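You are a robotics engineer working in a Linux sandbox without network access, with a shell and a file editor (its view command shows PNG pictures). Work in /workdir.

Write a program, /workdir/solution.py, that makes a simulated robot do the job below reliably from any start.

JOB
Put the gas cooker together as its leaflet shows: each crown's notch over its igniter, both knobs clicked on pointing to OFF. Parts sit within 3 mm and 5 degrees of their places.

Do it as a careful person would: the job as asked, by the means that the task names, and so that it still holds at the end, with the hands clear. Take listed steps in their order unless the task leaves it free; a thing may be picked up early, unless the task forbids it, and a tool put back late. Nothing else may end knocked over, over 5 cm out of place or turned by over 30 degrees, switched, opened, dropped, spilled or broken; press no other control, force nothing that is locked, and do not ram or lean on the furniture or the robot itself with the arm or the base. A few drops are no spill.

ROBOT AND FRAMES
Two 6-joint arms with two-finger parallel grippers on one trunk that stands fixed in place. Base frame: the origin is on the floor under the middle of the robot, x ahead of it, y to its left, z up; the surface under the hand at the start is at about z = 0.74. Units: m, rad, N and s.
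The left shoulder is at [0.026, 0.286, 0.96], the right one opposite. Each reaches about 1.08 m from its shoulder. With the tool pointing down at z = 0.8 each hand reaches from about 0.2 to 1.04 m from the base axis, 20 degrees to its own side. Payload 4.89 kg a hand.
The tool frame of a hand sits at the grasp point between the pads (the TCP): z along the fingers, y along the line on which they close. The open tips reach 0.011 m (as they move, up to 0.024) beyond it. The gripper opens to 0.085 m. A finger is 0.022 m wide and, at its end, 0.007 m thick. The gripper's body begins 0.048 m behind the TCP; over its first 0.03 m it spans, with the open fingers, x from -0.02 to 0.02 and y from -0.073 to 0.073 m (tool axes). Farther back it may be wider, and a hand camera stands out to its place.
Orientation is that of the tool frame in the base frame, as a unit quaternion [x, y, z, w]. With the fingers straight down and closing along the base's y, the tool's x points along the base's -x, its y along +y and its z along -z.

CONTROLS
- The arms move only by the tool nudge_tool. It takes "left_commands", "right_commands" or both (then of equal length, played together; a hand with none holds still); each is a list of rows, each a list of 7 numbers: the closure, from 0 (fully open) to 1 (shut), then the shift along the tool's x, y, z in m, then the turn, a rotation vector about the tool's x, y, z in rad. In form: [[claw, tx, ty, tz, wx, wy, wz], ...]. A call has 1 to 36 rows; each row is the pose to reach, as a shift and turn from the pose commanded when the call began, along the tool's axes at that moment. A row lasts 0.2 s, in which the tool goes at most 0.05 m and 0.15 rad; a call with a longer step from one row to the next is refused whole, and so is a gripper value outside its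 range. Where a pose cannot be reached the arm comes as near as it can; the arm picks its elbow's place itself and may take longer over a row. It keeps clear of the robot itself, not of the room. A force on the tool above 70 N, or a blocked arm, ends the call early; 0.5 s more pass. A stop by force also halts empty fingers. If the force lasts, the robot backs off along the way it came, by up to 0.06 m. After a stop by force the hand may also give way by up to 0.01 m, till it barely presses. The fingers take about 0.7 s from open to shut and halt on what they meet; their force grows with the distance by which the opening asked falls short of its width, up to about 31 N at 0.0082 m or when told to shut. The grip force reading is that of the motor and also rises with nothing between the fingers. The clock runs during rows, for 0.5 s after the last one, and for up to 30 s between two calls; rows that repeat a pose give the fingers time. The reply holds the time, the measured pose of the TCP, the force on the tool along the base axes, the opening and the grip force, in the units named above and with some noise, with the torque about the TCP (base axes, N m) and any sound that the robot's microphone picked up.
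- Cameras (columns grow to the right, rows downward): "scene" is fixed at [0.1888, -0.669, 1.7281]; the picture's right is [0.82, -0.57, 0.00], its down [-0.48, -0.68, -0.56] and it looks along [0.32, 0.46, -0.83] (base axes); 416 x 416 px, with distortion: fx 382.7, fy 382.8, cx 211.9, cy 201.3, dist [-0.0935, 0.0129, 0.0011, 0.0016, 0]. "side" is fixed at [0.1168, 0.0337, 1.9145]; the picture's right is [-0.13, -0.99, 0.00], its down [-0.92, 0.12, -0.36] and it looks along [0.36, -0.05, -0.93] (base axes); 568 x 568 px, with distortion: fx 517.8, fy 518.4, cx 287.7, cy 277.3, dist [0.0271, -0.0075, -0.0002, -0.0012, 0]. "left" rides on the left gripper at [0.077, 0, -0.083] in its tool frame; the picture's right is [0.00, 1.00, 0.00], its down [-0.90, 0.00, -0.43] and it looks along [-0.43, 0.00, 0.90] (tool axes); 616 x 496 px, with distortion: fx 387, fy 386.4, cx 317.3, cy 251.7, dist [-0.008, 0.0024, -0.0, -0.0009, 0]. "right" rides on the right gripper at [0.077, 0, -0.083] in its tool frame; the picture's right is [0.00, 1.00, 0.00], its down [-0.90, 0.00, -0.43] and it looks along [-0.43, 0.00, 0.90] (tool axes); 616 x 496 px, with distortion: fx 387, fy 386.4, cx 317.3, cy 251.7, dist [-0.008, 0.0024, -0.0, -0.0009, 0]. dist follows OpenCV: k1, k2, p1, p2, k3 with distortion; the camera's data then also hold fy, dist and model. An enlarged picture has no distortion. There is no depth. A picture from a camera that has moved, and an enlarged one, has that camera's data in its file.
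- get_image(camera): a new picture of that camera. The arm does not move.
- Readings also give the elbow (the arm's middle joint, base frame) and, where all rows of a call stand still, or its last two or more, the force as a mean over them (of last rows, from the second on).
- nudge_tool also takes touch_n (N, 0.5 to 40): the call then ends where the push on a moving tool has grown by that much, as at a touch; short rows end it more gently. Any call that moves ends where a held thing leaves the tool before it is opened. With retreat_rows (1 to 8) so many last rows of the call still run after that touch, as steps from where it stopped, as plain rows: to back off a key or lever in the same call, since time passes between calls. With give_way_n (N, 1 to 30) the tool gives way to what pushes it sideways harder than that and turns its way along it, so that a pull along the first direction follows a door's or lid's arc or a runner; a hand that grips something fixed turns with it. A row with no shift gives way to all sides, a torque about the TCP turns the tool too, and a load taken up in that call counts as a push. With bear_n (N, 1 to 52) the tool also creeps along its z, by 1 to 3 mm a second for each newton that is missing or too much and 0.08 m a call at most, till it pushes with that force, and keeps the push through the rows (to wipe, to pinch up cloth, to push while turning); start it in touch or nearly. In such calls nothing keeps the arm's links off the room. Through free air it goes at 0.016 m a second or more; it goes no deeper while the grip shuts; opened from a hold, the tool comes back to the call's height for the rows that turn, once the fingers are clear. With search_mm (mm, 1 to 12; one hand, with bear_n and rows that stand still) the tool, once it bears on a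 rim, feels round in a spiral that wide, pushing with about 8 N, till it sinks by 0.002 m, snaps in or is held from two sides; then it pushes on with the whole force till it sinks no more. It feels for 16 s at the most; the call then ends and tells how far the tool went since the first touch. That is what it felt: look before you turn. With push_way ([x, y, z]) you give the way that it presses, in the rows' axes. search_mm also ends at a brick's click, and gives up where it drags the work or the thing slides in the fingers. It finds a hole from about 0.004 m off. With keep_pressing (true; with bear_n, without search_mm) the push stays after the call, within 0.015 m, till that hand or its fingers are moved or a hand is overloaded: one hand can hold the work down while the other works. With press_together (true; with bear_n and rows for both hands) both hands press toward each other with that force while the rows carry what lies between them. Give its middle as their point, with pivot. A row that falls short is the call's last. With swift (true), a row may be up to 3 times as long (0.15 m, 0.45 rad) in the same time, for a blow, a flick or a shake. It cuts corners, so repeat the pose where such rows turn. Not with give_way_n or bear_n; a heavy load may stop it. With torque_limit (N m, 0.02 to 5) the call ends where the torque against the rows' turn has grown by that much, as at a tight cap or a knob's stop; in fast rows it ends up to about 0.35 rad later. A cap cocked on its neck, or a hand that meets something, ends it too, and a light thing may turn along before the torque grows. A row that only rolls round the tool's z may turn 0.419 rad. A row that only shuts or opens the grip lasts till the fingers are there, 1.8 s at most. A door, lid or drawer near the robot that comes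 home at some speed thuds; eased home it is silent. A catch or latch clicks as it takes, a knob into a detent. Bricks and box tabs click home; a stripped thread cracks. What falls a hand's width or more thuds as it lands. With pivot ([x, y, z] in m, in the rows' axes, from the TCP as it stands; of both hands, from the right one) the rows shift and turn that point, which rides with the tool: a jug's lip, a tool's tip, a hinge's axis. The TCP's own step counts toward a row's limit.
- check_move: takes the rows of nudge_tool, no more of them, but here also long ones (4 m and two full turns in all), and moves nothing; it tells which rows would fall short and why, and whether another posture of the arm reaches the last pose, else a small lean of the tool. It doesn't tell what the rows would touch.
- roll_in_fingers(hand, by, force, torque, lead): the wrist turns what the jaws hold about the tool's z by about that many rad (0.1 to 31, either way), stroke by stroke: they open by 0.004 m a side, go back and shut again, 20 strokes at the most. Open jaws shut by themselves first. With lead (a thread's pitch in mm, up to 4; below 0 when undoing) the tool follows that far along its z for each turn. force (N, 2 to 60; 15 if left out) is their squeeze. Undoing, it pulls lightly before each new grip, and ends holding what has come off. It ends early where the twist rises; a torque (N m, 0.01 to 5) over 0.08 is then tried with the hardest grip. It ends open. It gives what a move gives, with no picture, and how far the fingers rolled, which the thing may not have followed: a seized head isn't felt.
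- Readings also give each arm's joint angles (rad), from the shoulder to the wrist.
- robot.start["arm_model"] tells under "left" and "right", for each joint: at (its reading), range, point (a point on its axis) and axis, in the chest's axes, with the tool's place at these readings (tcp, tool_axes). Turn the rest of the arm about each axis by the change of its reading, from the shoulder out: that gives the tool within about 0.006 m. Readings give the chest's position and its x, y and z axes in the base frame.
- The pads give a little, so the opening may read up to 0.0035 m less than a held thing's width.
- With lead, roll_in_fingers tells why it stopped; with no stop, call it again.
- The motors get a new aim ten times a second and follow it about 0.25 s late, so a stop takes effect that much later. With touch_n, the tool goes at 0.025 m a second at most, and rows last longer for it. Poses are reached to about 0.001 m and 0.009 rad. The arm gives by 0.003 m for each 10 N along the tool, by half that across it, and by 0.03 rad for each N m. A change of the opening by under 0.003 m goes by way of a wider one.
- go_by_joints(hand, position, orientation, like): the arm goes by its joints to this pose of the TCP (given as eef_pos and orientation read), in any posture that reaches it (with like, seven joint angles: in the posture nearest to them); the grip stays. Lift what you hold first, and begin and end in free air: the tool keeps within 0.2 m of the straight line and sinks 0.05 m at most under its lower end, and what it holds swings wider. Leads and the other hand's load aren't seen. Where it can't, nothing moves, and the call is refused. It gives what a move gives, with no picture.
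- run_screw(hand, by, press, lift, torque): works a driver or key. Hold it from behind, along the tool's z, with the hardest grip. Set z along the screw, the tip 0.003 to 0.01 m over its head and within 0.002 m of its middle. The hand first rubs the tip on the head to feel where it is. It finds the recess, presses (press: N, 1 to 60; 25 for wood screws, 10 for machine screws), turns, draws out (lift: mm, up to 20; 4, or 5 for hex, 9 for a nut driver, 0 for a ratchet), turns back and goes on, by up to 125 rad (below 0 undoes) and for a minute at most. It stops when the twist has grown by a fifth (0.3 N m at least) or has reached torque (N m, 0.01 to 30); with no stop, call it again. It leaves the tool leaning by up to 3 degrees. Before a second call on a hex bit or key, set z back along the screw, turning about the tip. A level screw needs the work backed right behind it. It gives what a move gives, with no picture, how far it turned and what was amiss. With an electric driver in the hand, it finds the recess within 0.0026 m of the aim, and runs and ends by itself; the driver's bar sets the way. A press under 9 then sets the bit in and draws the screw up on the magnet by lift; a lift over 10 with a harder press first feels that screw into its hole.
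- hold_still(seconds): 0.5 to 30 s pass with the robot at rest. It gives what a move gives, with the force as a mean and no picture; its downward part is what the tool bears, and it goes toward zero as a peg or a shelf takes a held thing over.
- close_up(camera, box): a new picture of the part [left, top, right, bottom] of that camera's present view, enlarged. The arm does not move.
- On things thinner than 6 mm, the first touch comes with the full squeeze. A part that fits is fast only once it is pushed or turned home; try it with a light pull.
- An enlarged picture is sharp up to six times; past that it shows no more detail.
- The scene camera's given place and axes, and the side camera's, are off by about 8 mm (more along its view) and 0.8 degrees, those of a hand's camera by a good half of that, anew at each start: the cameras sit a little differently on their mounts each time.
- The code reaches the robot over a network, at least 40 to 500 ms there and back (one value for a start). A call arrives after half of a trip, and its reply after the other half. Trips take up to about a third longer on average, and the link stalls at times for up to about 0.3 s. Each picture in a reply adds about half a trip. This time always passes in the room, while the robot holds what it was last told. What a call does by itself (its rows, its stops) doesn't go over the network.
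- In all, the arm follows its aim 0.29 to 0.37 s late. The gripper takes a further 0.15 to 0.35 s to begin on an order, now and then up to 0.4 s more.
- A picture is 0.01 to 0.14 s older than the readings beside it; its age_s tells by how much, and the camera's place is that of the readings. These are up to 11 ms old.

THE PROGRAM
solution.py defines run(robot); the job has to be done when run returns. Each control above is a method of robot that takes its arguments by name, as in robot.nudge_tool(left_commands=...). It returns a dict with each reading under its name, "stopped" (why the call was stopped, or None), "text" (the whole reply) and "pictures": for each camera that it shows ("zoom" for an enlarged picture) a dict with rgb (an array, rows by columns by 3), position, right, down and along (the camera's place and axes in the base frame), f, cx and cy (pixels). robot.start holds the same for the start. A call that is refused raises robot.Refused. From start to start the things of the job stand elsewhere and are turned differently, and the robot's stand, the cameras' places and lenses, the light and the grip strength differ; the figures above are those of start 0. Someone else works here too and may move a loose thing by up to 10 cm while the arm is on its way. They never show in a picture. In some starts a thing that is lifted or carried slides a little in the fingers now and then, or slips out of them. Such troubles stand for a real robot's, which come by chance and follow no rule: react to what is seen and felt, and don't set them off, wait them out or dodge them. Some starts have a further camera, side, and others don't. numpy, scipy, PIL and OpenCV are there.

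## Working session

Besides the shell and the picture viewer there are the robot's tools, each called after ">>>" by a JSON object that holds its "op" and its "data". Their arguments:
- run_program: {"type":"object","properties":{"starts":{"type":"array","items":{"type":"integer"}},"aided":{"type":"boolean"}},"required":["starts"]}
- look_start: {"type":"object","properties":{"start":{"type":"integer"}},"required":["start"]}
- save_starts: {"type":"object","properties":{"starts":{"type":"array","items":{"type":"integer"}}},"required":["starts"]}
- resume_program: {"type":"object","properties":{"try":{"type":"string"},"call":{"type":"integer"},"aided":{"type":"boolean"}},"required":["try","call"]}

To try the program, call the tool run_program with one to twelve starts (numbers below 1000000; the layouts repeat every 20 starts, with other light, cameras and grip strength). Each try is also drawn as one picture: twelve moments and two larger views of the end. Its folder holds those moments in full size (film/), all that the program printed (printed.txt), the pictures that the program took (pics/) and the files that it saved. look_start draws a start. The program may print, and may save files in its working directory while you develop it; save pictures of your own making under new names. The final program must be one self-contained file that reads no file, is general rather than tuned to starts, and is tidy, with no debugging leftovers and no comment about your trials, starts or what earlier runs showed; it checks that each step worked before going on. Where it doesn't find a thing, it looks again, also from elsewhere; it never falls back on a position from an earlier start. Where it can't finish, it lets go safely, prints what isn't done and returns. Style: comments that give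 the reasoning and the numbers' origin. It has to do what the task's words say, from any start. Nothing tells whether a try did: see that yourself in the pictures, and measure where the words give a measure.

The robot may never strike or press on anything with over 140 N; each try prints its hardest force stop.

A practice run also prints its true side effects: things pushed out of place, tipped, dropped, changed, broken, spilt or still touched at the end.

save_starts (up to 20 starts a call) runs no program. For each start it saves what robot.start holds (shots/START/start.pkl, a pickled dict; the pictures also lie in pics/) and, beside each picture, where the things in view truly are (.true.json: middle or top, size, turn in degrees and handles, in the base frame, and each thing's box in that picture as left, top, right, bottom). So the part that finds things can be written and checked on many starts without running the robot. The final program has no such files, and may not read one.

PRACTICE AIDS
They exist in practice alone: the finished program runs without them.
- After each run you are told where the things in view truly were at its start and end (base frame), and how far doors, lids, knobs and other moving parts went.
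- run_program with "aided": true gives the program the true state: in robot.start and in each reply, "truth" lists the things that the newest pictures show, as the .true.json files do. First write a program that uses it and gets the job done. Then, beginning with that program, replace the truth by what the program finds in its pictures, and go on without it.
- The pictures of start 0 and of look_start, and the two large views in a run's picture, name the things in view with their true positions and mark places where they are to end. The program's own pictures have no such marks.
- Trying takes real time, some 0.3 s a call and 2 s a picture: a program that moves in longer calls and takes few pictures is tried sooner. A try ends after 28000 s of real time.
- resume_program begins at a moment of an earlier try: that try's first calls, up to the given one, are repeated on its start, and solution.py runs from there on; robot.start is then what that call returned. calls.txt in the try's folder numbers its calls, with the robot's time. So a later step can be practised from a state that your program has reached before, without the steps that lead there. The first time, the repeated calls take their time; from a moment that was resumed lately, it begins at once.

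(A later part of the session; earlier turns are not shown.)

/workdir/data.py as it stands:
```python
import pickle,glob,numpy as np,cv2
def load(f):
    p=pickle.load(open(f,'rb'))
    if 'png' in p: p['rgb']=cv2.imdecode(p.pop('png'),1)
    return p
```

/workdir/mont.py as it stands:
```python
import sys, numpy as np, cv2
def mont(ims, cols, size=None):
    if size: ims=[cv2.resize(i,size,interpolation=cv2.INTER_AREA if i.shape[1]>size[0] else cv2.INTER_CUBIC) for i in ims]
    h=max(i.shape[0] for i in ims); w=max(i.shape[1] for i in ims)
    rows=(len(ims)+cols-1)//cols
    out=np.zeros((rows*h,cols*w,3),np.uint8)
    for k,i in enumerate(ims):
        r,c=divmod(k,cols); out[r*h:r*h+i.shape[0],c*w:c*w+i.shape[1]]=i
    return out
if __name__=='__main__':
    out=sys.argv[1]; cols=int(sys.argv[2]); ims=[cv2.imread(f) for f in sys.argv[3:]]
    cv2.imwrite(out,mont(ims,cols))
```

View /workdir/v/p1.png

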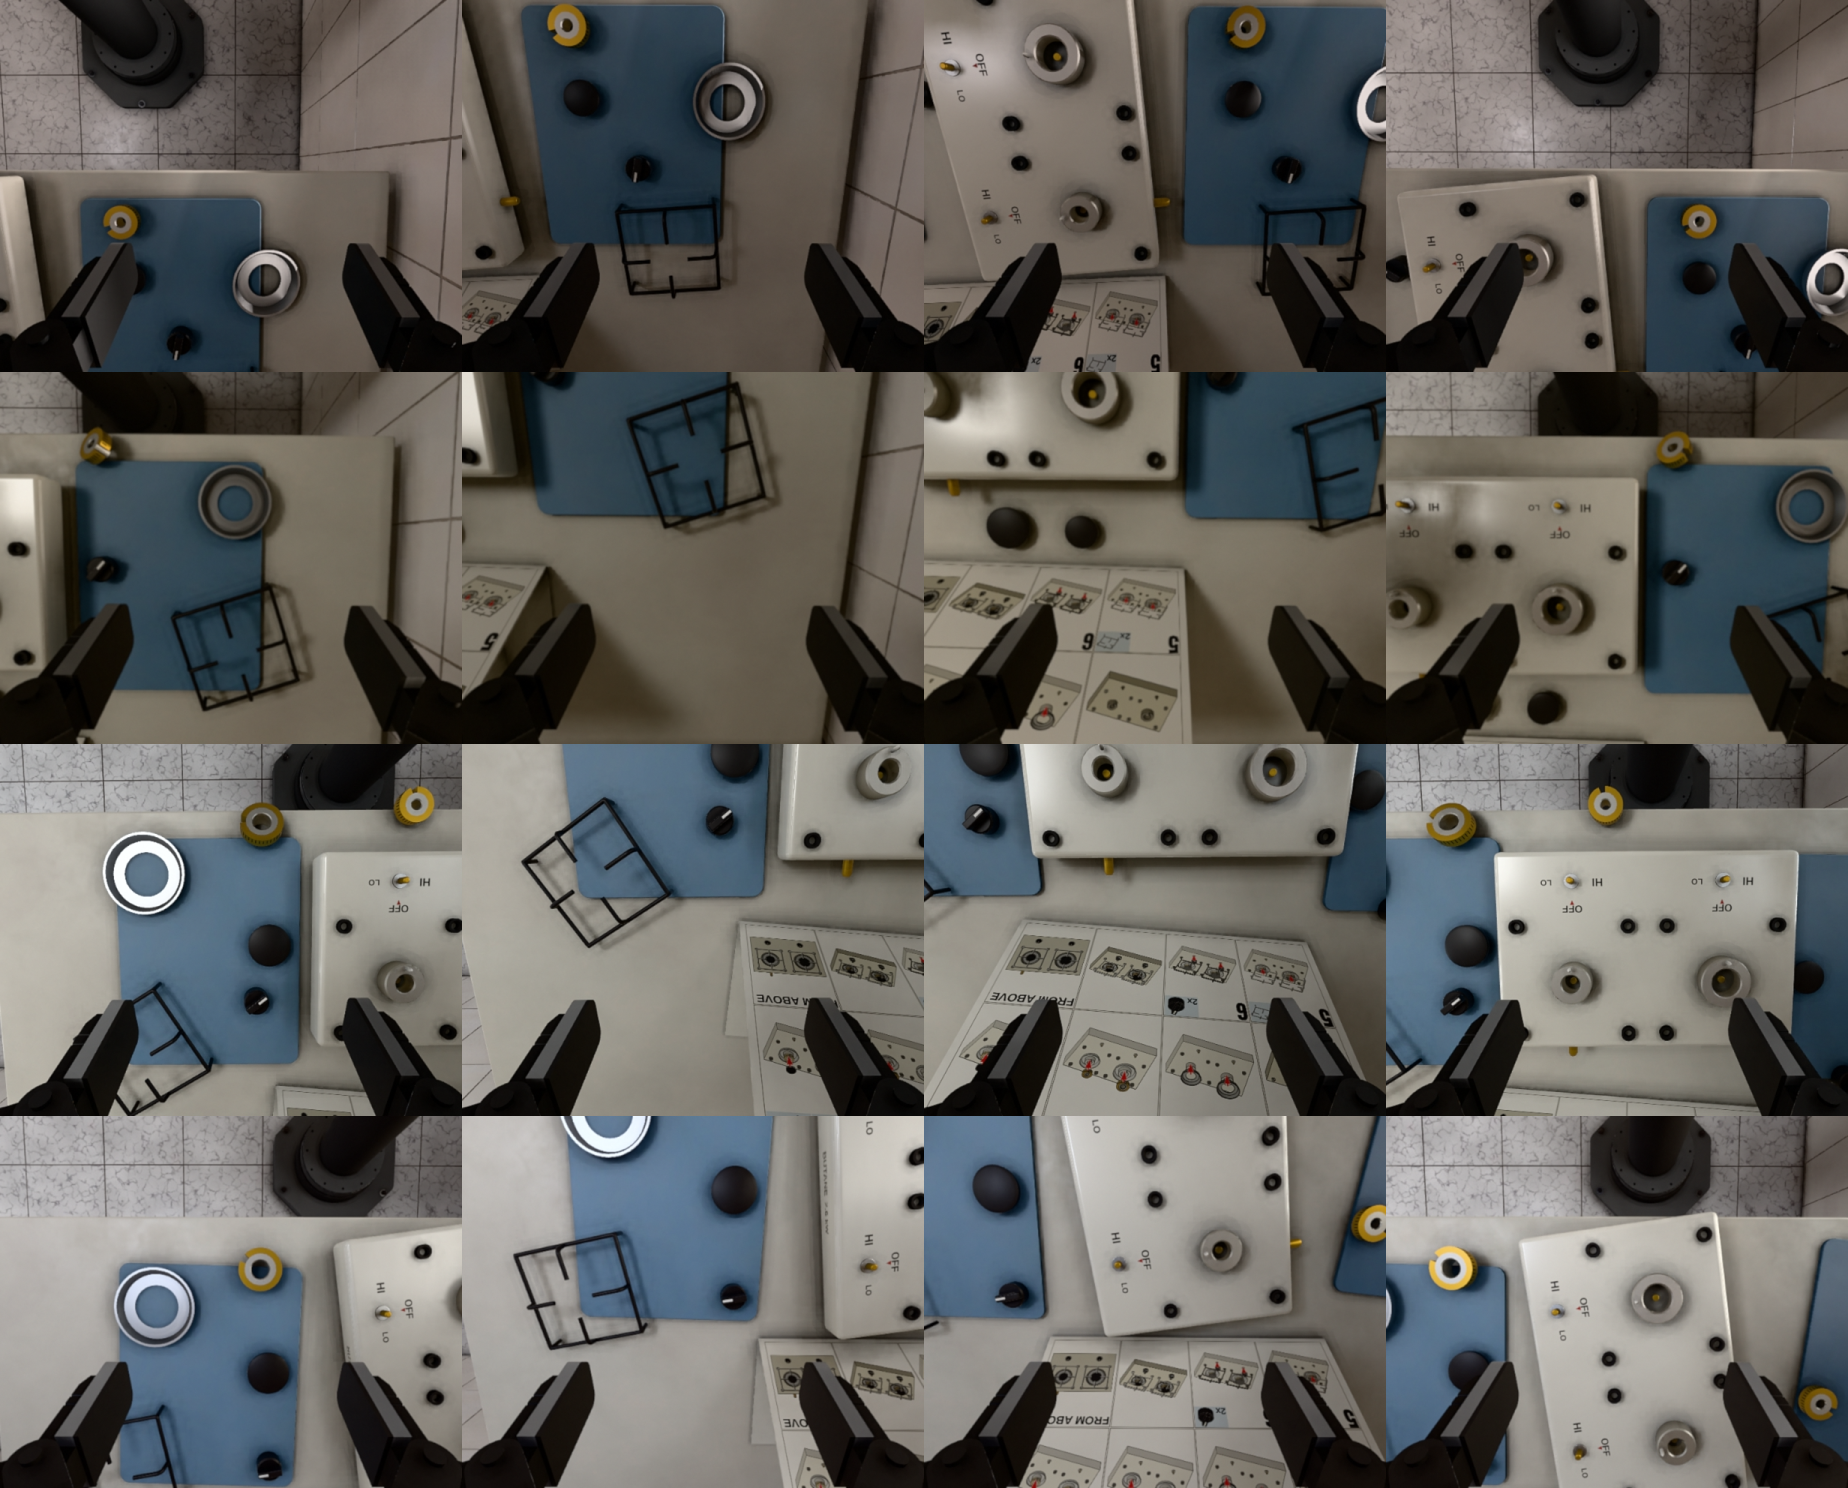

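```bash
cd /workdir; python3 - <<'E'
import pickle,numpy as np
from scipy.spatial.transform import Rotation as Rot
np.set_printoptions(precision=4,suppress=True,linewidth=170)
for i in (0,1,2,3,7,12):
    s=pickle.load(open(f'shots/{i}/start.pkl','rb'))
    for h in('left','right'):
        p=s['pictures'][h];R=Rot.from_quat(s[h+'_orientation']).as_matrix()
        print(i,h,R.T@(p['position']-s[h+'_eef_pos']),R.T@p['along'],R.T@p['right'],p['f'],p['cx'],p['cy'],p['dist'])
E
mkdir -p src; cat > src/a_geometry.py <<'E'
import itertools

import cv2
import numpy as np
from scipy import ndimage, optimize
from scipy.spatial.transform import Rotation

MM = 0.001
DEG = np.pi / 180
X, Y, Z = np.eye(3)


# ---------------------------------------------------------------------------
# Poses (4 x 4 matrices) and point sets
# ---------------------------------------------------------------------------

def frame(axes=None, origin=(0, 0, 0)):
    pose = np.eye(4)
    if axes is not None:
        pose[:3, :3] = axes
    pose[:3, 3] = origin
    return pose


def shift(vector):
    return frame(None, vector)


def turn(rotation_vector):
    return frame(cv2.Rodrigues(np.asarray(rotation_vector, float))[0])


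def turned(pose, rotation_vector, about=None):
    """The pose turned about a point (its own origin if none is given), in base axes."""
    about = pose[:3, 3] if about is None else np.asarray(about)
    return shift(about) @ turn(rotation_vector) @ shift(-about) @ pose


def inverse(pose):
    return frame(pose[:3, :3].T, -pose[:3, :3].T @ pose[:3, 3])


def apply(pose, points):
    return np.asarray(points) @ pose[:3, :3].T + pose[:3, 3]


def rotation_vector(axes):
    return Rotation.from_matrix(axes).as_rotvec()


def swing(start, end):
    """The shortest rotation that takes one unit vector to another."""
    axis = np.cross(start, end)
    sine = np.linalg.norm(axis)
    angle = np.arctan2(sine, np.dot(start, end))
    return axis / sine * angle if sine > 1e-9 else X * angle


def norm(vector):
    return np.linalg.norm(vector, axis=-1)


def wrap(angle, period=2 * np.pi):
    return (angle + period / 2) % period - period / 2


def tilt_of(pose):
    return np.arccos(np.clip(pose[2, 2], -1, 1))


def yaw_of(pose):
    return np.arctan2(pose[1, 0], pose[0, 0])


def heading(angle):
    return np.stack([np.cos(angle), np.sin(angle), np.zeros_like(angle)], axis=-1)


def circle(radius, z, count=48):
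    return radius * heading(np.arange(count) * 2 * np.pi / count) + z * Z


def lathe(*profile, count=48):
    """Corner points of a solid of revolution, from (radius, height) pairs in mm."""
    return np.vstack([circle(r * MM, z * MM, count) for r, z in profile])


def block(xs, ys, zs):
    """Corner points of a box, from its spans in mm."""
    return np.array(list(itertools.product(xs, ys, zs))) * MM


def rod(start, end, radius):
    """Corner points of a round wire with rounded ends, all in mm."""
    start, end = np.array(start) * MM, np.array(end) * MM
    length = norm(end - start) / MM
    ends = [(radius, 0), (0.7 * radius, -0.7 * radius), (radius, length), (0.7 * radius, length + 0.7 * radius)]
    return apply(shift(start) @ turn(swing(Z, (end - start) / norm(end - start))), lathe(*ends, count=16))
E
cat > src/b_shapes.py <<'E'


# ---------------------------------------------------------------------------
# The parts, the cooker and the gripper. All sizes (mm) were measured in
# enlarged pictures from a calibrated hand camera. A part's origin lies on its
# axis, level with its lowest point, and its z points up when it is fitted.
# ---------------------------------------------------------------------------

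class Shape:
    """What is known of one type of thing.

    hulls: convex pieces; their common outline is looked for with the edge test named by cue.
    rings: further round edges, as (radius, height, side it is seen from, cue).
    period: the turn about z after which it looks the same; 0 if it is round.
    """

    def __init__(self, kind, name, hulls, cue, rings=(), period=0.0, width=0.0):
        self.kind, self.name, self.hulls, self.cue = kind, name, hulls, cue
        self.rings, self.period, self.width = rings, period, width * MM
        self.corners = np.vstack(hulls)
        self.height = self.corners[:, 2].max()
        self.middle = Z * (self.height + self.corners[:, 2].min()) / 2


def pan_shape(name, burner):
    rim, hole = burner + 26, burner + 1.6
    rings = [(rim, 16, 1, 'any'), (rim - 3.3, 16, 1, 'any'), (rim - 9, 3, 1, 'any'), (hole, 3, 1, 'any'),
             (rim - 7, 0, -1, 'any'), (hole, 0, -1, 'any')]
    return Shape('pan', name + ' drip pan', [lathe((rim - 7, 0), (rim, 16))], 'any', rings, width=2 * rim)


def crown_shape(name, burner):
    rings = [(burner, 24, 1, 'any'), (burner - 8, 24, 1, 'hub'), (burner - 8, 10, -1, 'hub')]
    return Shape('crown', name + ' crown', [lathe((burner, 10), (burner, 24))], 'brass', rings,
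                 period=2 * np.pi, width=2 * burner)


def cap_shape(name, burner):
    rim, spigot = burner + 1, burner - 17.5
    hulls = [lathe((rim, 8), (rim, 13.7), (0.7 * rim, 15.2), (0.3 * rim, 16)), lathe((spigot - 1, 0), (spigot, 1.5), (spigot, 8))]
    return Shape('cap', name + ' cap', hulls, 'dark', width=2 * rim)


def grid_shape():
    wires = [rod((68, -68, 30), (68, 68, 30), 3), rod((68, 68, 3), (68, 68, 30), 3),
             rod((68, 0, 30), (68, 0, 47), 3), rod((68, 0, 47), (62, 0, 53), 3), rod((62, 0, 53), (28, 0, 53), 3)]
    hulls = [apply(turn(Z * k * np.pi / 2), wire) for k in range(4) for wire in wires]
    return Shape('grid', 'grid', hulls, 'dark', period=np.pi / 2, width=142)


def knob_shape():
    hulls = [lathe((18, 0), (18, 15), (17, 16)), block((-17.5, 17.5), (-5, 5), (15, 27.5))]
    return Shape('knob', 'knob', hulls, 'dark', period=2 * np.pi, width=36)


BURNER_RADIUS = {'large': 29, 'small': 23}
PANS = {name: pan_shape(name, r) for name, r in BURNER_RADIUS.items()}
CROWNS = {name: crown_shape(name, r) for name, r in BURNER_RADIUS.items()}
CAPS = {name: cap_shape(name, r) for name, r in BURNER_RADIUS.items()}
GRID, KNOB = grid_shape(), knob_shape()

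# The cooker's origin lies on its top plate midway between the burners; x points
# from the knobs to the burners (the way to OFF) and y to the large burner.
BURNER_AT = {'large': np.array([0, 92, 0]) * MM, 'small': np.array([0, -92, 0]) * MM}
SPINDLE_OFFSET = np.array([-125, 0, 0]) * MM
SOCKETS = np.array([at + corner for at in BURNER_AT.values() for corner in block((-68, 68), (-68, 68), (0,))])
SOCKET = lathe((9.2, 0), (9.2, 9), count=32)
COOKER = Shape('cooker', 'cooker', [SOCKET + at for at in SOCKETS], 'dark')
PLATE_HEIGHT = 60 * MM


def finger_reach(opening):
    """How far the tips stand beyond the TCP. The fingers swing on 57.5 mm links,
    which gives the stated 11 mm when open and 24 mm when shut."""
    return (np.sqrt(57.5 ** 2 - (opening / MM / 2 - 5.5) ** 2) - 33) * MM


def gripper_hulls(opening):
    """Convex pieces round the fingers and their links, in the tool frame."""
    half, tip = opening / MM / 2, finger_reach(opening) / MM
    one = [block((-11, 11), (half, half + 7), (tip - 38, tip)),
           np.vstack([block((-8, 8), (half + 7, half + 13), (tip - 5,)), block((-8, 8), (half + 7, half + 17), (tip - 14, tip - 40))]),
           np.vstack([block((-14, 14), (half + 2, half + 22), (tip - 39, tip - 52)), block((-14, 14), (half + 36,), (tip - 50, tip - 60))]),
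           np.vstack([block((-20, 20), (half + 2, half + 20), (tip - 46,)), block((-20, 20), (5, 70), (-85,))])]
    return one + [piece * [1, -1, 1] for piece in one]
E
cat > src/c_view.py <<'E'


# ---------------------------------------------------------------------------
# Pictures, and fitting shapes to their edges
# ---------------------------------------------------------------------------

def lightness(rgb):
    """Low only on black things: the blue boards count as light even in shadow."""
    return rgb.max(axis=-1) + 1.5 * np.maximum(rgb[..., 2] - rgb[..., 0], 0)


def brassiness(rgb):
    """About 0.5 on brass, under 0.25 on the cream plate and the table."""
    return np.maximum(np.minimum(rgb[..., 0], rgb[..., 1]) - rgb[..., 2], 0) / (rgb.max(axis=-1) + 12)


# How well the colours just inside and outside an edge suit each type of edge; 1 is certain.
CUES = {'dark': lambda inner, outer: np.log((lightness(outer) + 8) / (lightness(inner) + 8)) / 0.6,
        'brass': lambda inner, outer: (brassiness(inner) - np.maximum(brassiness(outer), 0.1)) / 0.2,
        'hub': lambda inner, outer: (brassiness(outer) - np.maximum(brassiness(inner), 0.1)) / 0.2,
        'any': lambda inner, outer: norm(outer - inner) / (norm(outer + inner) / 2 + 40) / 0.25}


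class View:
    """A hand camera's picture, freed of distortion, with the place it was taken from."""

    def __init__(self, picture, camera_on_tool, mount, opening):
        axes = np.column_stack([picture[key] for key in ('right', 'down', 'along')])
        self.nominal = frame(Rotation.from_matrix(axes).as_matrix(), picture['position'])
        self.tool = self.nominal @ inverse(camera_on_tool)
        self.focal = np.array([picture['f'], picture.get('fy', picture['f'])])
        self.centre = np.array([picture['cx'], picture['cy']])
        self.opening = opening
        rgb = np.asarray(picture['rgb'], np.float32)
        self.size = np.array(rgb.shape[1::-1])
        if 'dist' in picture:
            lens = np.diag([*self.focal, 1.0])
            lens[:2, 2] = self.centre
            maps = cv2.initUndistortRectifyMap(lens, np.asarray(picture['dist'], float), None, lens,
                                               rgb.shape[1::-1], cv2.CV_32FC1)
            rgb = cv2.remap(rgb, *maps, cv2.INTER_LINEAR, borderMode=cv2.BORDER_REPLICATE)
        self.rgb = cv2.GaussianBlur(rgb, (0, 0), 0.6)
        self.set_mount(mount)

    def set_mount(self, mount):
        """Take in how the camera truly sits (a pose in its stated frame), and mask the fingers."""
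        self.pose = self.nominal @ mount
        self.eye = self.pose[:3, 3]
        self.hidden = np.zeros(self.size[::-1], np.uint8)
        self.cover(self.hidden, [apply(self.tool, piece) for piece in gripper_hulls(self.opening)])
        self.hidden = cv2.dilate(self.hidden, np.ones((7, 7), np.uint8))
        self.hidden[:3] = self.hidden[-3:] = self.hidden[:, :3] = self.hidden[:, -3:] = 1

    def cover(self, mask, hulls):
        for hull in hulls:
            outline = cv2.convexHull(np.clip(self.project(hull), -2000, 2000).astype(np.float32))
            cv2.fillConvexPoly(mask, np.round(outline * 16).astype(np.int32), 1, shift=4)

    def local(self, points, pose=None):
        pose = self.pose if pose is None else pose
        return (np.asarray(points) - pose[:3, 3]) @ pose[:3, :3]

    def project(self, points, pose=None):
        local = self.local(points, pose)
        return local[..., :2] / np.maximum(local[..., 2:], 0.01) * self.focal + self.centre

    def scale(self, point):
        """Pixels to the metre at a point."""
        return self.focal[0] / max(self.local(point)[2], 0.01)

    def ray(self, pixels):
        flat = (np.asarray(pixels) - self.centre) / self.focal
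        return np.concatenate([flat, np.ones_like(flat[..., :1])], axis=-1) @ self.pose[:3, :3].T

    def on_level(self, pixels, z):
        ray = self.ray(pixels)
        return self.eye + ray * (z - self.eye[2]) / np.minimum(ray[..., 2:], -0.05)

    def lookup(self, mask, pixels):
        at = np.clip(np.round(pixels).astype(int), 0, self.size - 1)
        return mask[at[..., 1], at[..., 0]]

    def sees(self, points):
        return self.lookup(self.hidden, self.project(points)) == 0

    def sample(self, pixels):
        pixels = np.asarray(pixels, np.float32)
        grid = pixels.reshape(-1, pixels.shape[-2], 2)
        colours = cv2.remap(self.rgb, grid, None, cv2.INTER_LINEAR, borderMode=cv2.BORDER_REPLICATE)
        return colours.reshape(*pixels.shape[:-1], 3)

    def colours(self, points):
        return self.sample(self.project(points))


def outline_of(view, points, spacing):
    """Evenly spaced points on the outline of a convex piece, and the outward normals in the picture."""
    pixels = view.project(points)
    order = cv2.convexHull(pixels.astype(np.float32), returnPoints=False).ravel()
    order = np.append(order, order[0])
    steps = np.diff(pixels[order], axis=0)
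    lengths = norm(steps) + 1e-9
    ends = np.cumsum(lengths)
    along = np.linspace(0, ends[-1], int(np.clip(ends[-1] / spacing, 12, 200)), endpoint=False)
    edge = np.searchsorted(ends, along, side='right')
    left = ((ends[edge] - along) / lengths[edge])[:, None]
    normals = steps[edge, ::-1] * [1, -1] / lengths[edge, None]
    return left * points[order[edge]] + (1 - left) * points[order[edge + 1]], normals


def contours(shape, pose, view, blocked=None):
    """The edges a thing would show: a list of (cue, points, normals), and the share of them in sight."""
    hulls = [apply(pose, hull) for hull in shape.hulls]
    covered = np.zeros_like(view.hidden)
    if len(hulls) > 1:
        view.cover(covered, hulls)
    points, normals = map(np.vstack, zip(*(outline_of(view, hull, 4.0) for hull in hulls)))
    free = view.lookup(covered, view.project(points) + 2.5 * normals) == 0
    edges = [(shape.cue, points[free], normals[free])]
    eye = apply(inverse(pose), view.eye)
    for radius, z, side, cue in shape.rings:
        if side * (eye[2] - z * MM) < 0.2 * norm(eye):
            continue
        ring = circle(radius * MM, z * MM, 72)
        if shape.kind == 'pan' and 0 < z < 16:
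            # The floor shows only where the line of sight passes inside the rim.
            at_rim = ring + (eye - ring) * (16 - z) * MM / (eye[2] - z * MM)
            ring = ring[norm(at_rim[:, :2]) < shape.width / 2 - 4 * MM]
        points = apply(pose, ring)
        tangent = view.project(points + 0.01 * np.cross(pose[:3, 2], points - pose[:3, 3])) - view.project(points)
        edges.append((cue, points, -side * tangent[:, ::-1] * [1, -1] / norm(tangent)[:, None]))
    hidden = view.hidden if blocked is None else view.hidden | blocked
    shown = []
    for cue, points, normals in edges:
        keep = view.lookup(hidden, view.project(points)) == 0
        if keep.any():
            shown.append((cue, points[keep], normals[keep]))
    return shown, sum(len(e[1]) for e in shown) / max(sum(len(e[1]) for e in edges), 1)


def match_edges(view, cue, points, normals, reach):
    """Look along each normal for the best edge within reach (pixels); give its offset and quality."""
    steps = np.arange(-np.ceil(reach) - 2, np.ceil(reach) + 2.1, 0.5)
    profile = view.sample(view.project(points)[:, None] + steps[None, :, None] * normals[:, None])
    slope = norm(profile[:, 2:] - profile[:, :-2])
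    before, peak, after = slope[:, 2:-4], slope[:, 3:-3], slope[:, 4:-2]
    quality = np.clip(CUES[cue](profile[:, :-8], profile[:, 8:]), 0, None)
    # A true edge holds much of the contrast in its steepest pixel; a soft shadow or grain does not.
    quality *= (peak >= before) & (peak > after) & (peak > 0.22 * norm(profile[:, 8:] - profile[:, :-8]))
    steps = steps[4:-4]
    merit = np.tanh(0.7 * quality) * np.sqrt(peak) / (1 + (steps / reach) ** 2)
    best = np.arange(len(points)), merit.argmax(axis=1)
    bend = np.minimum(before[best] - 2 * peak[best] + after[best], -1e-6)
    return steps[best[1]] + 0.25 * np.clip((before[best] - after[best]) / bend, -1, 1), np.minimum(quality[best], 1)


def gather(shape, pose, view, reach, blocked=None):
    """All edge matches of a thing in a view: points, normals, offsets, qualities; and the share in sight."""
    edges, share = contours(shape, pose, view, blocked)
    if not edges:
        return None, 0.0
    reach = np.clip(reach * view.scale(pose[:3, 3]), 1.5, 40)
    rows = [(points, normals, *match_edges(view, cue, points, normals, reach)) for cue, points, normals in edges]
    return [np.concatenate(column) for column in zip(*rows)], share


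FREE = (0.05, 0.05, 0.05, 1.0, 1.0, 1.0)
LEVEL = (0.05, 0.05, 0.05, 1e-5, 1e-5, 1.0)


def fit(shape, pose, views, reaches, spread=FREE, blocked=None):
    """Move a thing till its edges lie on the pictures' edges.

    reaches: how far (mm) to look for edges in each round.
    spread: how far it may plausibly lie from the given pose (x, y, z in m, then turns in rad).
    blocked: for each view, a mask of what other things hide.
    """
    prior = np.diag(np.asarray(spread, float) ** -2.0)
    moved = np.zeros(6)
    for reach in reaches:
        centre = apply(pose, shape.middle)
        rows, offsets, qualities, widths = [], [], [], []
        for view, mask in zip(views, blocked or [None] * len(views)):
            found, _ = gather(shape, pose, view, reach * MM, mask)
            if found is None:
                continue
            points, normals, offset, quality = found
            local = view.local(points)
            across = normals * view.focal / local[:, 2:]
            pull = np.column_stack([across, -(across * local[:, :2]).sum(axis=1) / local[:, 2]]) @ view.pose[:3, :3].T
            rows.append(np.hstack([pull, np.cross(points - centre, pull)]))
            offsets.append(offset)
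            qualities.append(quality)
            widths.append(np.full(len(offset), max(0.3 * reach * MM * view.scale(centre), 0.5)))
        if not rows:
            break
        rows, offsets, qualities, widths = map(np.concatenate, (rows, offsets, qualities, widths))
        # A round thing's turn about its own axis cannot be seen, so it is held still.
        damping = np.zeros((6, 6))
        damping[3:, 3:] = np.outer(pose[:3, 2], pose[:3, 2]) * (1e8 if shape.kind in ('pan', 'crown', 'cap') else 0)
        damping += np.diag([1e3] * 3 + [3.0] * 3)
        step = np.zeros(6)
        for slack in (3, 1.5, 1, 1):
            weights = qualities / (1 + ((offsets - rows @ step) / (slack * widths)) ** 2) ** 2 / (4 * widths ** 2)
            weighted = rows.T * weights
            step = np.linalg.solve(weighted @ rows + prior + damping, weighted @ offsets - prior @ moved)
        pose = shift(step[:3]) @ turned(pose, step[3:], centre)
        moved += step
    return pose


def agreement(shape, pose, view, blocked=None):
    """The share (0 to 1) of a thing's edges in sight that the picture bears out, and the share in sight."""
    found, share = gather(shape, pose, view, 0.8 * MM, blocked)
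    if found is None:
        return 0.0, 0.0
    slack = max(0.4 * MM * view.scale(pose[:3, 3]), 1.0)
    return float(np.mean(found[3] * np.exp(-0.5 * (found[2] / slack) ** 2))), share
E
cat > dbg.py <<'E'
import glob,pickle,numpy as np,cv2,time,sys
from mont import mont
from data import load
import os
_src=''.join(open(f).read() for f in sorted(glob.glob('/workdir/src/*.py')))
open('/workdir/built.py','w').write(_src)
from built import *
np.set_printoptions(precision=4,suppress=True,linewidth=170)
CAMT=frame(np.array([[0,1,0],[-.9026,0,-.4305],[-.4305,0,.9026]]).T,[0.077,0,-0.083]); CAMT[:3,:3]=Rotation.from_matrix(CAMT[:3,:3]).as_matrix()
def mnt(he): return shift(he[:3])@turn(he[3:])
def draw(view,items,zoom=1,crop=None,gain=1.0,mask=False):
    im=np.clip(255*(view.rgb/255)**(1/gain),0,255).astype(np.uint8)[:,:,::-1].copy()
    if mask: im[view.hidden>0]=im[view.hidden>0]//2+np.uint8([60,0,60])
    o=np.zeros(2)
    if crop is not None:
        c=view.project(crop[0]); h=int(crop[1]*view.scale(crop[0])); o=np.round(c-h).astype(int)
        im=cv2.warpAffine(im,np.float32([[1,0,-o[0]],[0,1,-o[1]]]),(2*h,2*h)); zoom=crop[2]/(2*h)
    im=cv2.resize(im,None,fx=zoom,fy=zoom,interpolation=cv2.INTER_CUBIC)
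    for shape,pose in items:
        for cue,P,n in contours(shape,pose,view)[0]:
            for q in (view.project(P)-o+.5)*zoom-.5: cv2.circle(im,tuple(np.round(q*4).astype(int)),3,(0,0,255),-1,cv2.LINE_AA,2)
        if shape.kind in('crown','knob'):
            a=(view.project(apply(pose,[[0,0,shape.height],[shape.width/2,0,shape.height]]))-o+.5)*zoom-.5
            cv2.line(im,tuple(a[0].astype(int)),tuple(a[1].astype(int)),(0,255,0),1)
    return im
E
cat > t1.py <<'E'
from dbg import *
HE=mnt([-0.001,0.00061,-0.00625,-0.00805,0.00336,0.00947])
def V(n,r='003',w=.085): return View(load(f'runs/{r}_start0/{n}.pkl'),CAMT,HE,w)
ims=[]
for nm,sh,p,yaw in [('Lcr',CROWNS['large'],(.501,-.349,.748),0),('Lcap',CAPS['large'],(.595,-.349,.748),0),('Lpan',PANS['large'],(.413,-.48,.748),0),('knob',KNOB,(.677,.039,.74),-4),('grid',GRID,(.645,-.504,.744),-12)]:
    vs=[V(nm+'_0'),V(nm+'_1')]
    t=time.time();T=fit(sh,shift(p)@turn(Z*yaw*DEG),vs,(5,4,3,2,1,1,.6,.6))
    print(nm,T[:3,3],tilt_of(T)/DEG,yaw_of(T)/DEG,[agreement(sh,T,v) for v in vs],time.time()-t)
    ims+=[draw(v,[(sh,T)],gain=1.5) for v in vs]
for k in (0,10): ims.append(draw(V(f'fing_{k}','004',.085*(1-k/10)),[],gain=2,mask=True))
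cv2.imwrite('v/p1.png',mont(ims,4,(493,400)))
E
python3 t1.py
```

```text
0 left [ 0.0749  0.0017 -0.0831] [-0.4305  0.0004  0.9026] [-0.0004  1.     -0.0006] 387.0 317.3 251.7 [-0.008   0.0024 -0.     -0.0009  0.    ]
0 right [ 0.0769 -0.0007 -0.0831] [-0.4301  0.0005  0.9028] [-0.0008  1.     -0.0009] 387.0 317.3 251.7 [-0.008   0.0024 -0.     -0.0009  0.    ]
1 left [ 0.0756  0.0022 -0.0825] [-0.4303  0.0018  0.9028] [ 0.0005  1.     -0.0018] 387.0 317.3 251.7 [-0.008   0.0024 -0.     -0.0009  0.    ]
1 right [ 0.0764 -0.0007 -0.083 ] [-0.4307  0.0019  0.9025] [ 0.0008  1.     -0.0017] 387.0 317.3 251.7 [-0.008   0.0024 -0.     -0.0009  0.    ]
2 left [ 0.0768  0.0023 -0.0831] [-0.43   -0.0003  0.9029] [-0.0008  1.      0.    ] 387.0 317.3 251.7 [-0.008   0.0024 -0.     -0.0009  0.    ]
2 right [ 0.0762 -0.0003 -0.083 ] [-0.4299  0.      0.9029] [-0.0011  1.     -0.0004] 387.0 317.3 251.7 [-0.008   0.0024 -0.     -0.0009  0.    ]
3 left [ 0.0765 -0.0008 -0.0824] [-0.4307  0.      0.9025] [0.0002 1.     0.0001] 387.0 317.3 251.7 [-0.008   0.0024 -0.     -0.0009  0.    ]
3 right [ 0.0771 -0.0001 -0.0832] [-0.4305  0.0003  0.9026] [-0.0004  1.     -0.0005] 387.0 317.3 251.7 [-0.008   0.0024 -0.     -0.0009  0.    ]
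7 left [ 0.0771  0.0018 -0.0822] [-0.4319 -0.0001  0.9019] [-0.0001  1.      0.    ] 387.0 317.3 251.7 [-0.008   0.0024 -0.     -0.0009  0.    ]
7 right [ 0.0758 -0.0004 -0.0817] [-0.4318  0.0002  0.9019] [-0.0001  1.     -0.0002] 387.0 317.3 251.7 [-0.008   0.0024 -0.     -0.0009  0.    ]
12 left [ 0.0748  0.0013 -0.083 ] [-0.4296 -0.0004  0.903 ] [-0.0005  1.      0.0002] 387.0 317.3 251.7 [-0.008   0.0024 -0.     -0.0009  0.    ]
12 right [ 0.0768 -0.0006 -0.0833] [-0.4297 -0.0003  0.9029] [-0.0005  1.      0.    ] 387.0 317.3 251.7 [-0.008   0.0024 -0.     -0.0009  0.    ]
Lcr [ 0.5013 -0.3492  0.7479] 0.2926922685123793 0.00026458193444959133 [(0.9326092887180963, 1.0), (0.8798619759506887, 1.0)] 0.12079215049743652
Lcap [ 0.5964 -0.349   0.7447] 8.40632535858272 0.07339839371003667 [(0.9701954432245355, 1.0), (0.31389922829941824, 1.0)] 0.08217072486877441
Lpan [ 0.4133 -0.4798  0.7479] 0.19177976213869305 0.0001774911966226135 [(0.9499299629927543, 1.0), (0.8248971769916339, 1.0)] 0.13625717163085938
knob [0.6782 0.0392 0.7389] 4.670583062894214 -3.772992593317977 [(0.8123405920511074, 1.0), (0.6454539304135757, 1.0)] 0.0637359619140625
grid [ 0.6435 -0.5042  0.7435] 3.6419179118112495 -12.039145960400703 [(0.6104168295787864, 0.991869918699187), (0.5235640478732894, 1.0)] 0.2598841190338135
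```

View /workdir/v/p1.png

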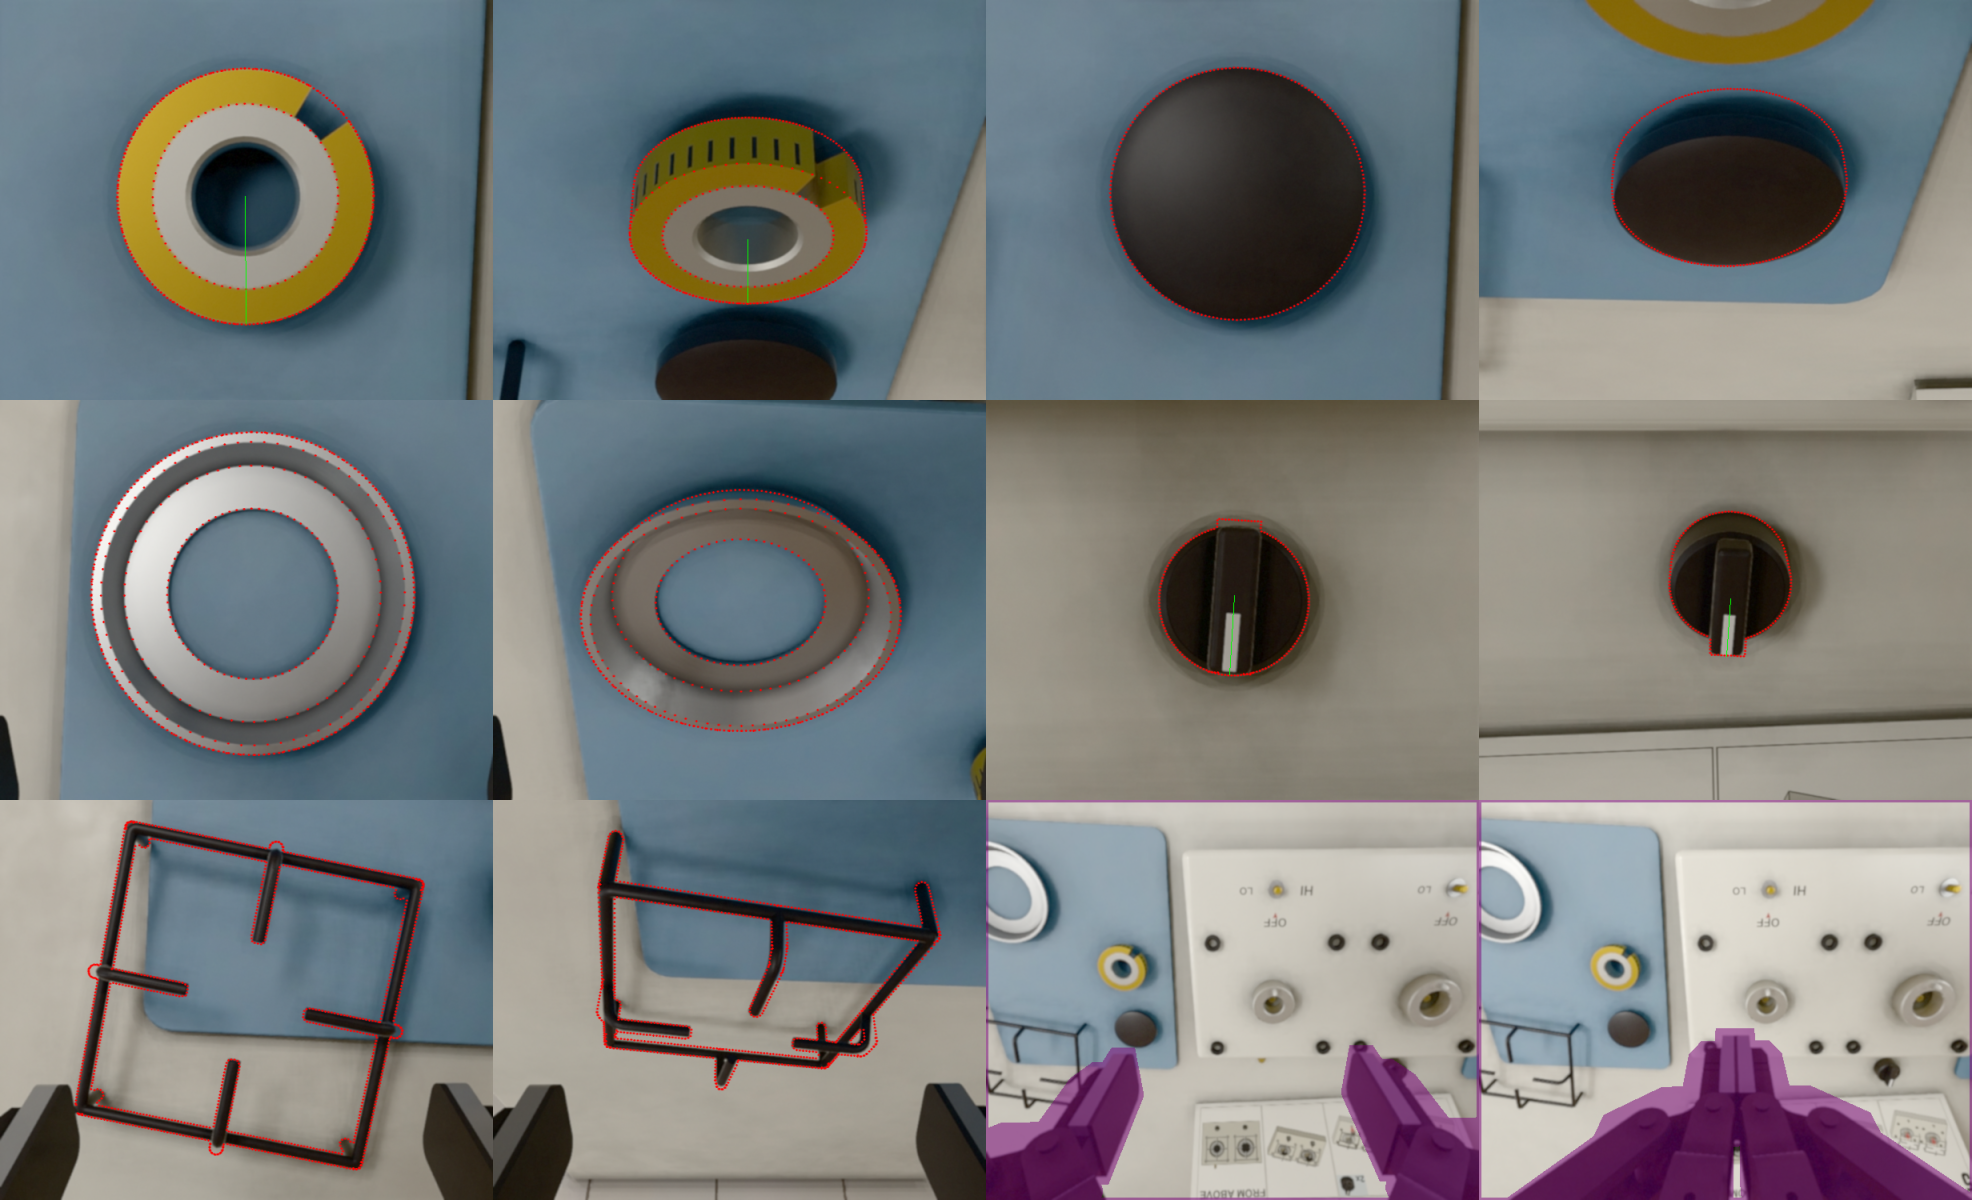

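```bash
cd /workdir; cat > t2.py <<'E'
from dbg import *
import re
for l in open('runs/004_start0/printed.txt'):
    m=re.match(r'(right|left)(\d) t \S+ pos (\[.*?\])',l)
    if m:
        p=load(f'runs/004_start0/cal_{m[1]}{m[2]}.pkl'); v=View(p,CAMT,np.eye(4),.085)
        e=np.array(eval(m[3])); print(m[1],m[2],'world diff mm',((v.tool[:3,3]-e)*1000).round(1),'tool',(v.tool[:3,:3].T@(v.tool[:3,3]-e)*1000).round(1))
for i in range(0,20,2):
    s=pickle.load(open(f'shots/{i}/start.pkl','rb'))
    print(i,[((View(s['pictures'][h],CAMT,np.eye(4),.085).tool[:3,3]-s[h+'_eef_pos'])*1000).round(1) for h in('left','right')],[((np.array(s['arm_model'][h]['tcp'])+[0,0,.96]-s[h+'_eef_pos'])*1000).round(1) for h in('left','right')])
E
python3 t2.py
```

```text
right 0 world diff mm [ 0.1 -0.8  0.1] tool [-0.1 -0.8 -0.1]
right 1 world diff mm [ 0.5 -0.4  0.3] tool [-0.5 -0.4 -0.3]
right 2 world diff mm [ 0.4 -0.7  0.2] tool [-0.5 -0.7 -0.1]
right 3 world diff mm [ 0.1 -0.7  0.3] tool [ 0.6 -0.3 -0.3]
right 4 world diff mm [ 0.3 -0.7  0.3] tool [ 0.8 -0.  -0.1]
right 5 world diff mm [-0.2 -0.6  0.3] tool [-0.4  0.5 -0.3]
right 6 world diff mm [-0.2 -0.5  0.3] tool [-0.4  0.4 -0.3]
right 7 world diff mm [ 0.2 -0.8  0.1] tool [-0.2  0.8 -0. ]
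right 8 world diff mm [ 0.2 -0.4  0.2] tool [ 0.2 -0.4 -0.2]
right 9 world diff mm [ 0.3 -1.1  0.1] tool [-0.9 -0.6 -0.2]
left 0 world diff mm [ 2.   1.6 -0. ] tool [-1.8  1.6 -0.8]
left 1 world diff mm [ 2.5  1.3 -0.5] tool [-2.5  1.3  0.5]
left 2 world diff mm [ 2.2  1.5 -0.2] tool [-2.   1.5  0.9]
left 3 world diff mm [ 2.   1.8 -0.1] tool [-2.4 -1.2  0.1]
left 4 world diff mm [ 1.8  1.6 -0.2] tool [-0.9 -2.3 -0.1]
left 5 world diff mm [ 2.   1.6 -0.2] tool [0.8 2.4 0.2]
left 6 world diff mm [ 1.9  1.3 -0. ] tool [1.8 1.3 0.5]
left 7 world diff mm [ 1.8  1.7 -0.2] tool [-1.5  1.7 -1. ]
left 8 world diff mm [2.3 1.8 0.2] tool [-2.9 -0.1 -0.4]
left 9 world diff mm [1.9 1.3 0.1] tool [-0.6  2.2 -0.2]
0 [array([2.1, 1.7, 0.1]), array([ 0.1, -0.7,  0.1])] [array([0.1, 0.2, 0. ]), array([ 0. ,  0. , -0.1])]
2 [array([0.2, 2.2, 0.1]), array([ 0.7, -0.3, -0.1])] [array([0. , 0. , 0.1]), array([ 0. ,  0. , -0.1])]
4 [array([ 0.2, -1.9, -0.3]), array([-0.4,  0.3,  0.1])] [array([ 0. ,  0. , -0.1]), array([0. , 0.1, 0.1])]
6 [array([-0.2,  2.6,  0.3]), array([ 0.9, -0.4,  0.1])] [array([-0.1,  0.1,  0.1]), array([ 0. ,  0. , -0.1])]
8 [array([-0.2, -2.5, -0.2]), array([-0.7,  0.3, -0.1])] [array([ 0. , -0.3, -0. ]), array([-0.2, -0.2,  0. ])]
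10 [array([-0.9, -1.1,  0.1]), array([0.1, 0.6, 0.1])] [array([-0.1,  0.1, -0. ]), array([ 0.1,  0.1, -0.1])]
12 [array([ 2.1,  1.2, -0.1]), array([ 0.1, -0.6,  0.2])] [array([ 0. , -0.1,  0. ]), array([-0.1,  0.1,  0. ])]
14 [array([1.2, 1.9, 0. ]), array([ 0.3, -0.5, -0.1])] [array([ 0. , -0.2,  0.2]), array([-0.2, -0.3,  0. ])]
16 [array([ 1.9,  2.1, -0.2]), array([ 0.7, -0.6, -0. ])] [array([ 0. ,  0.1, -0. ]), array([ 0. ,  0. , -0.1])]
18 [array([ 2.1, -0.5, -0.2]), array([-0.3, -0.4,  0.3])] [array([ 0. ,  0.2, -0.2]), array([ 0. , -0.1,  0.1])]
```

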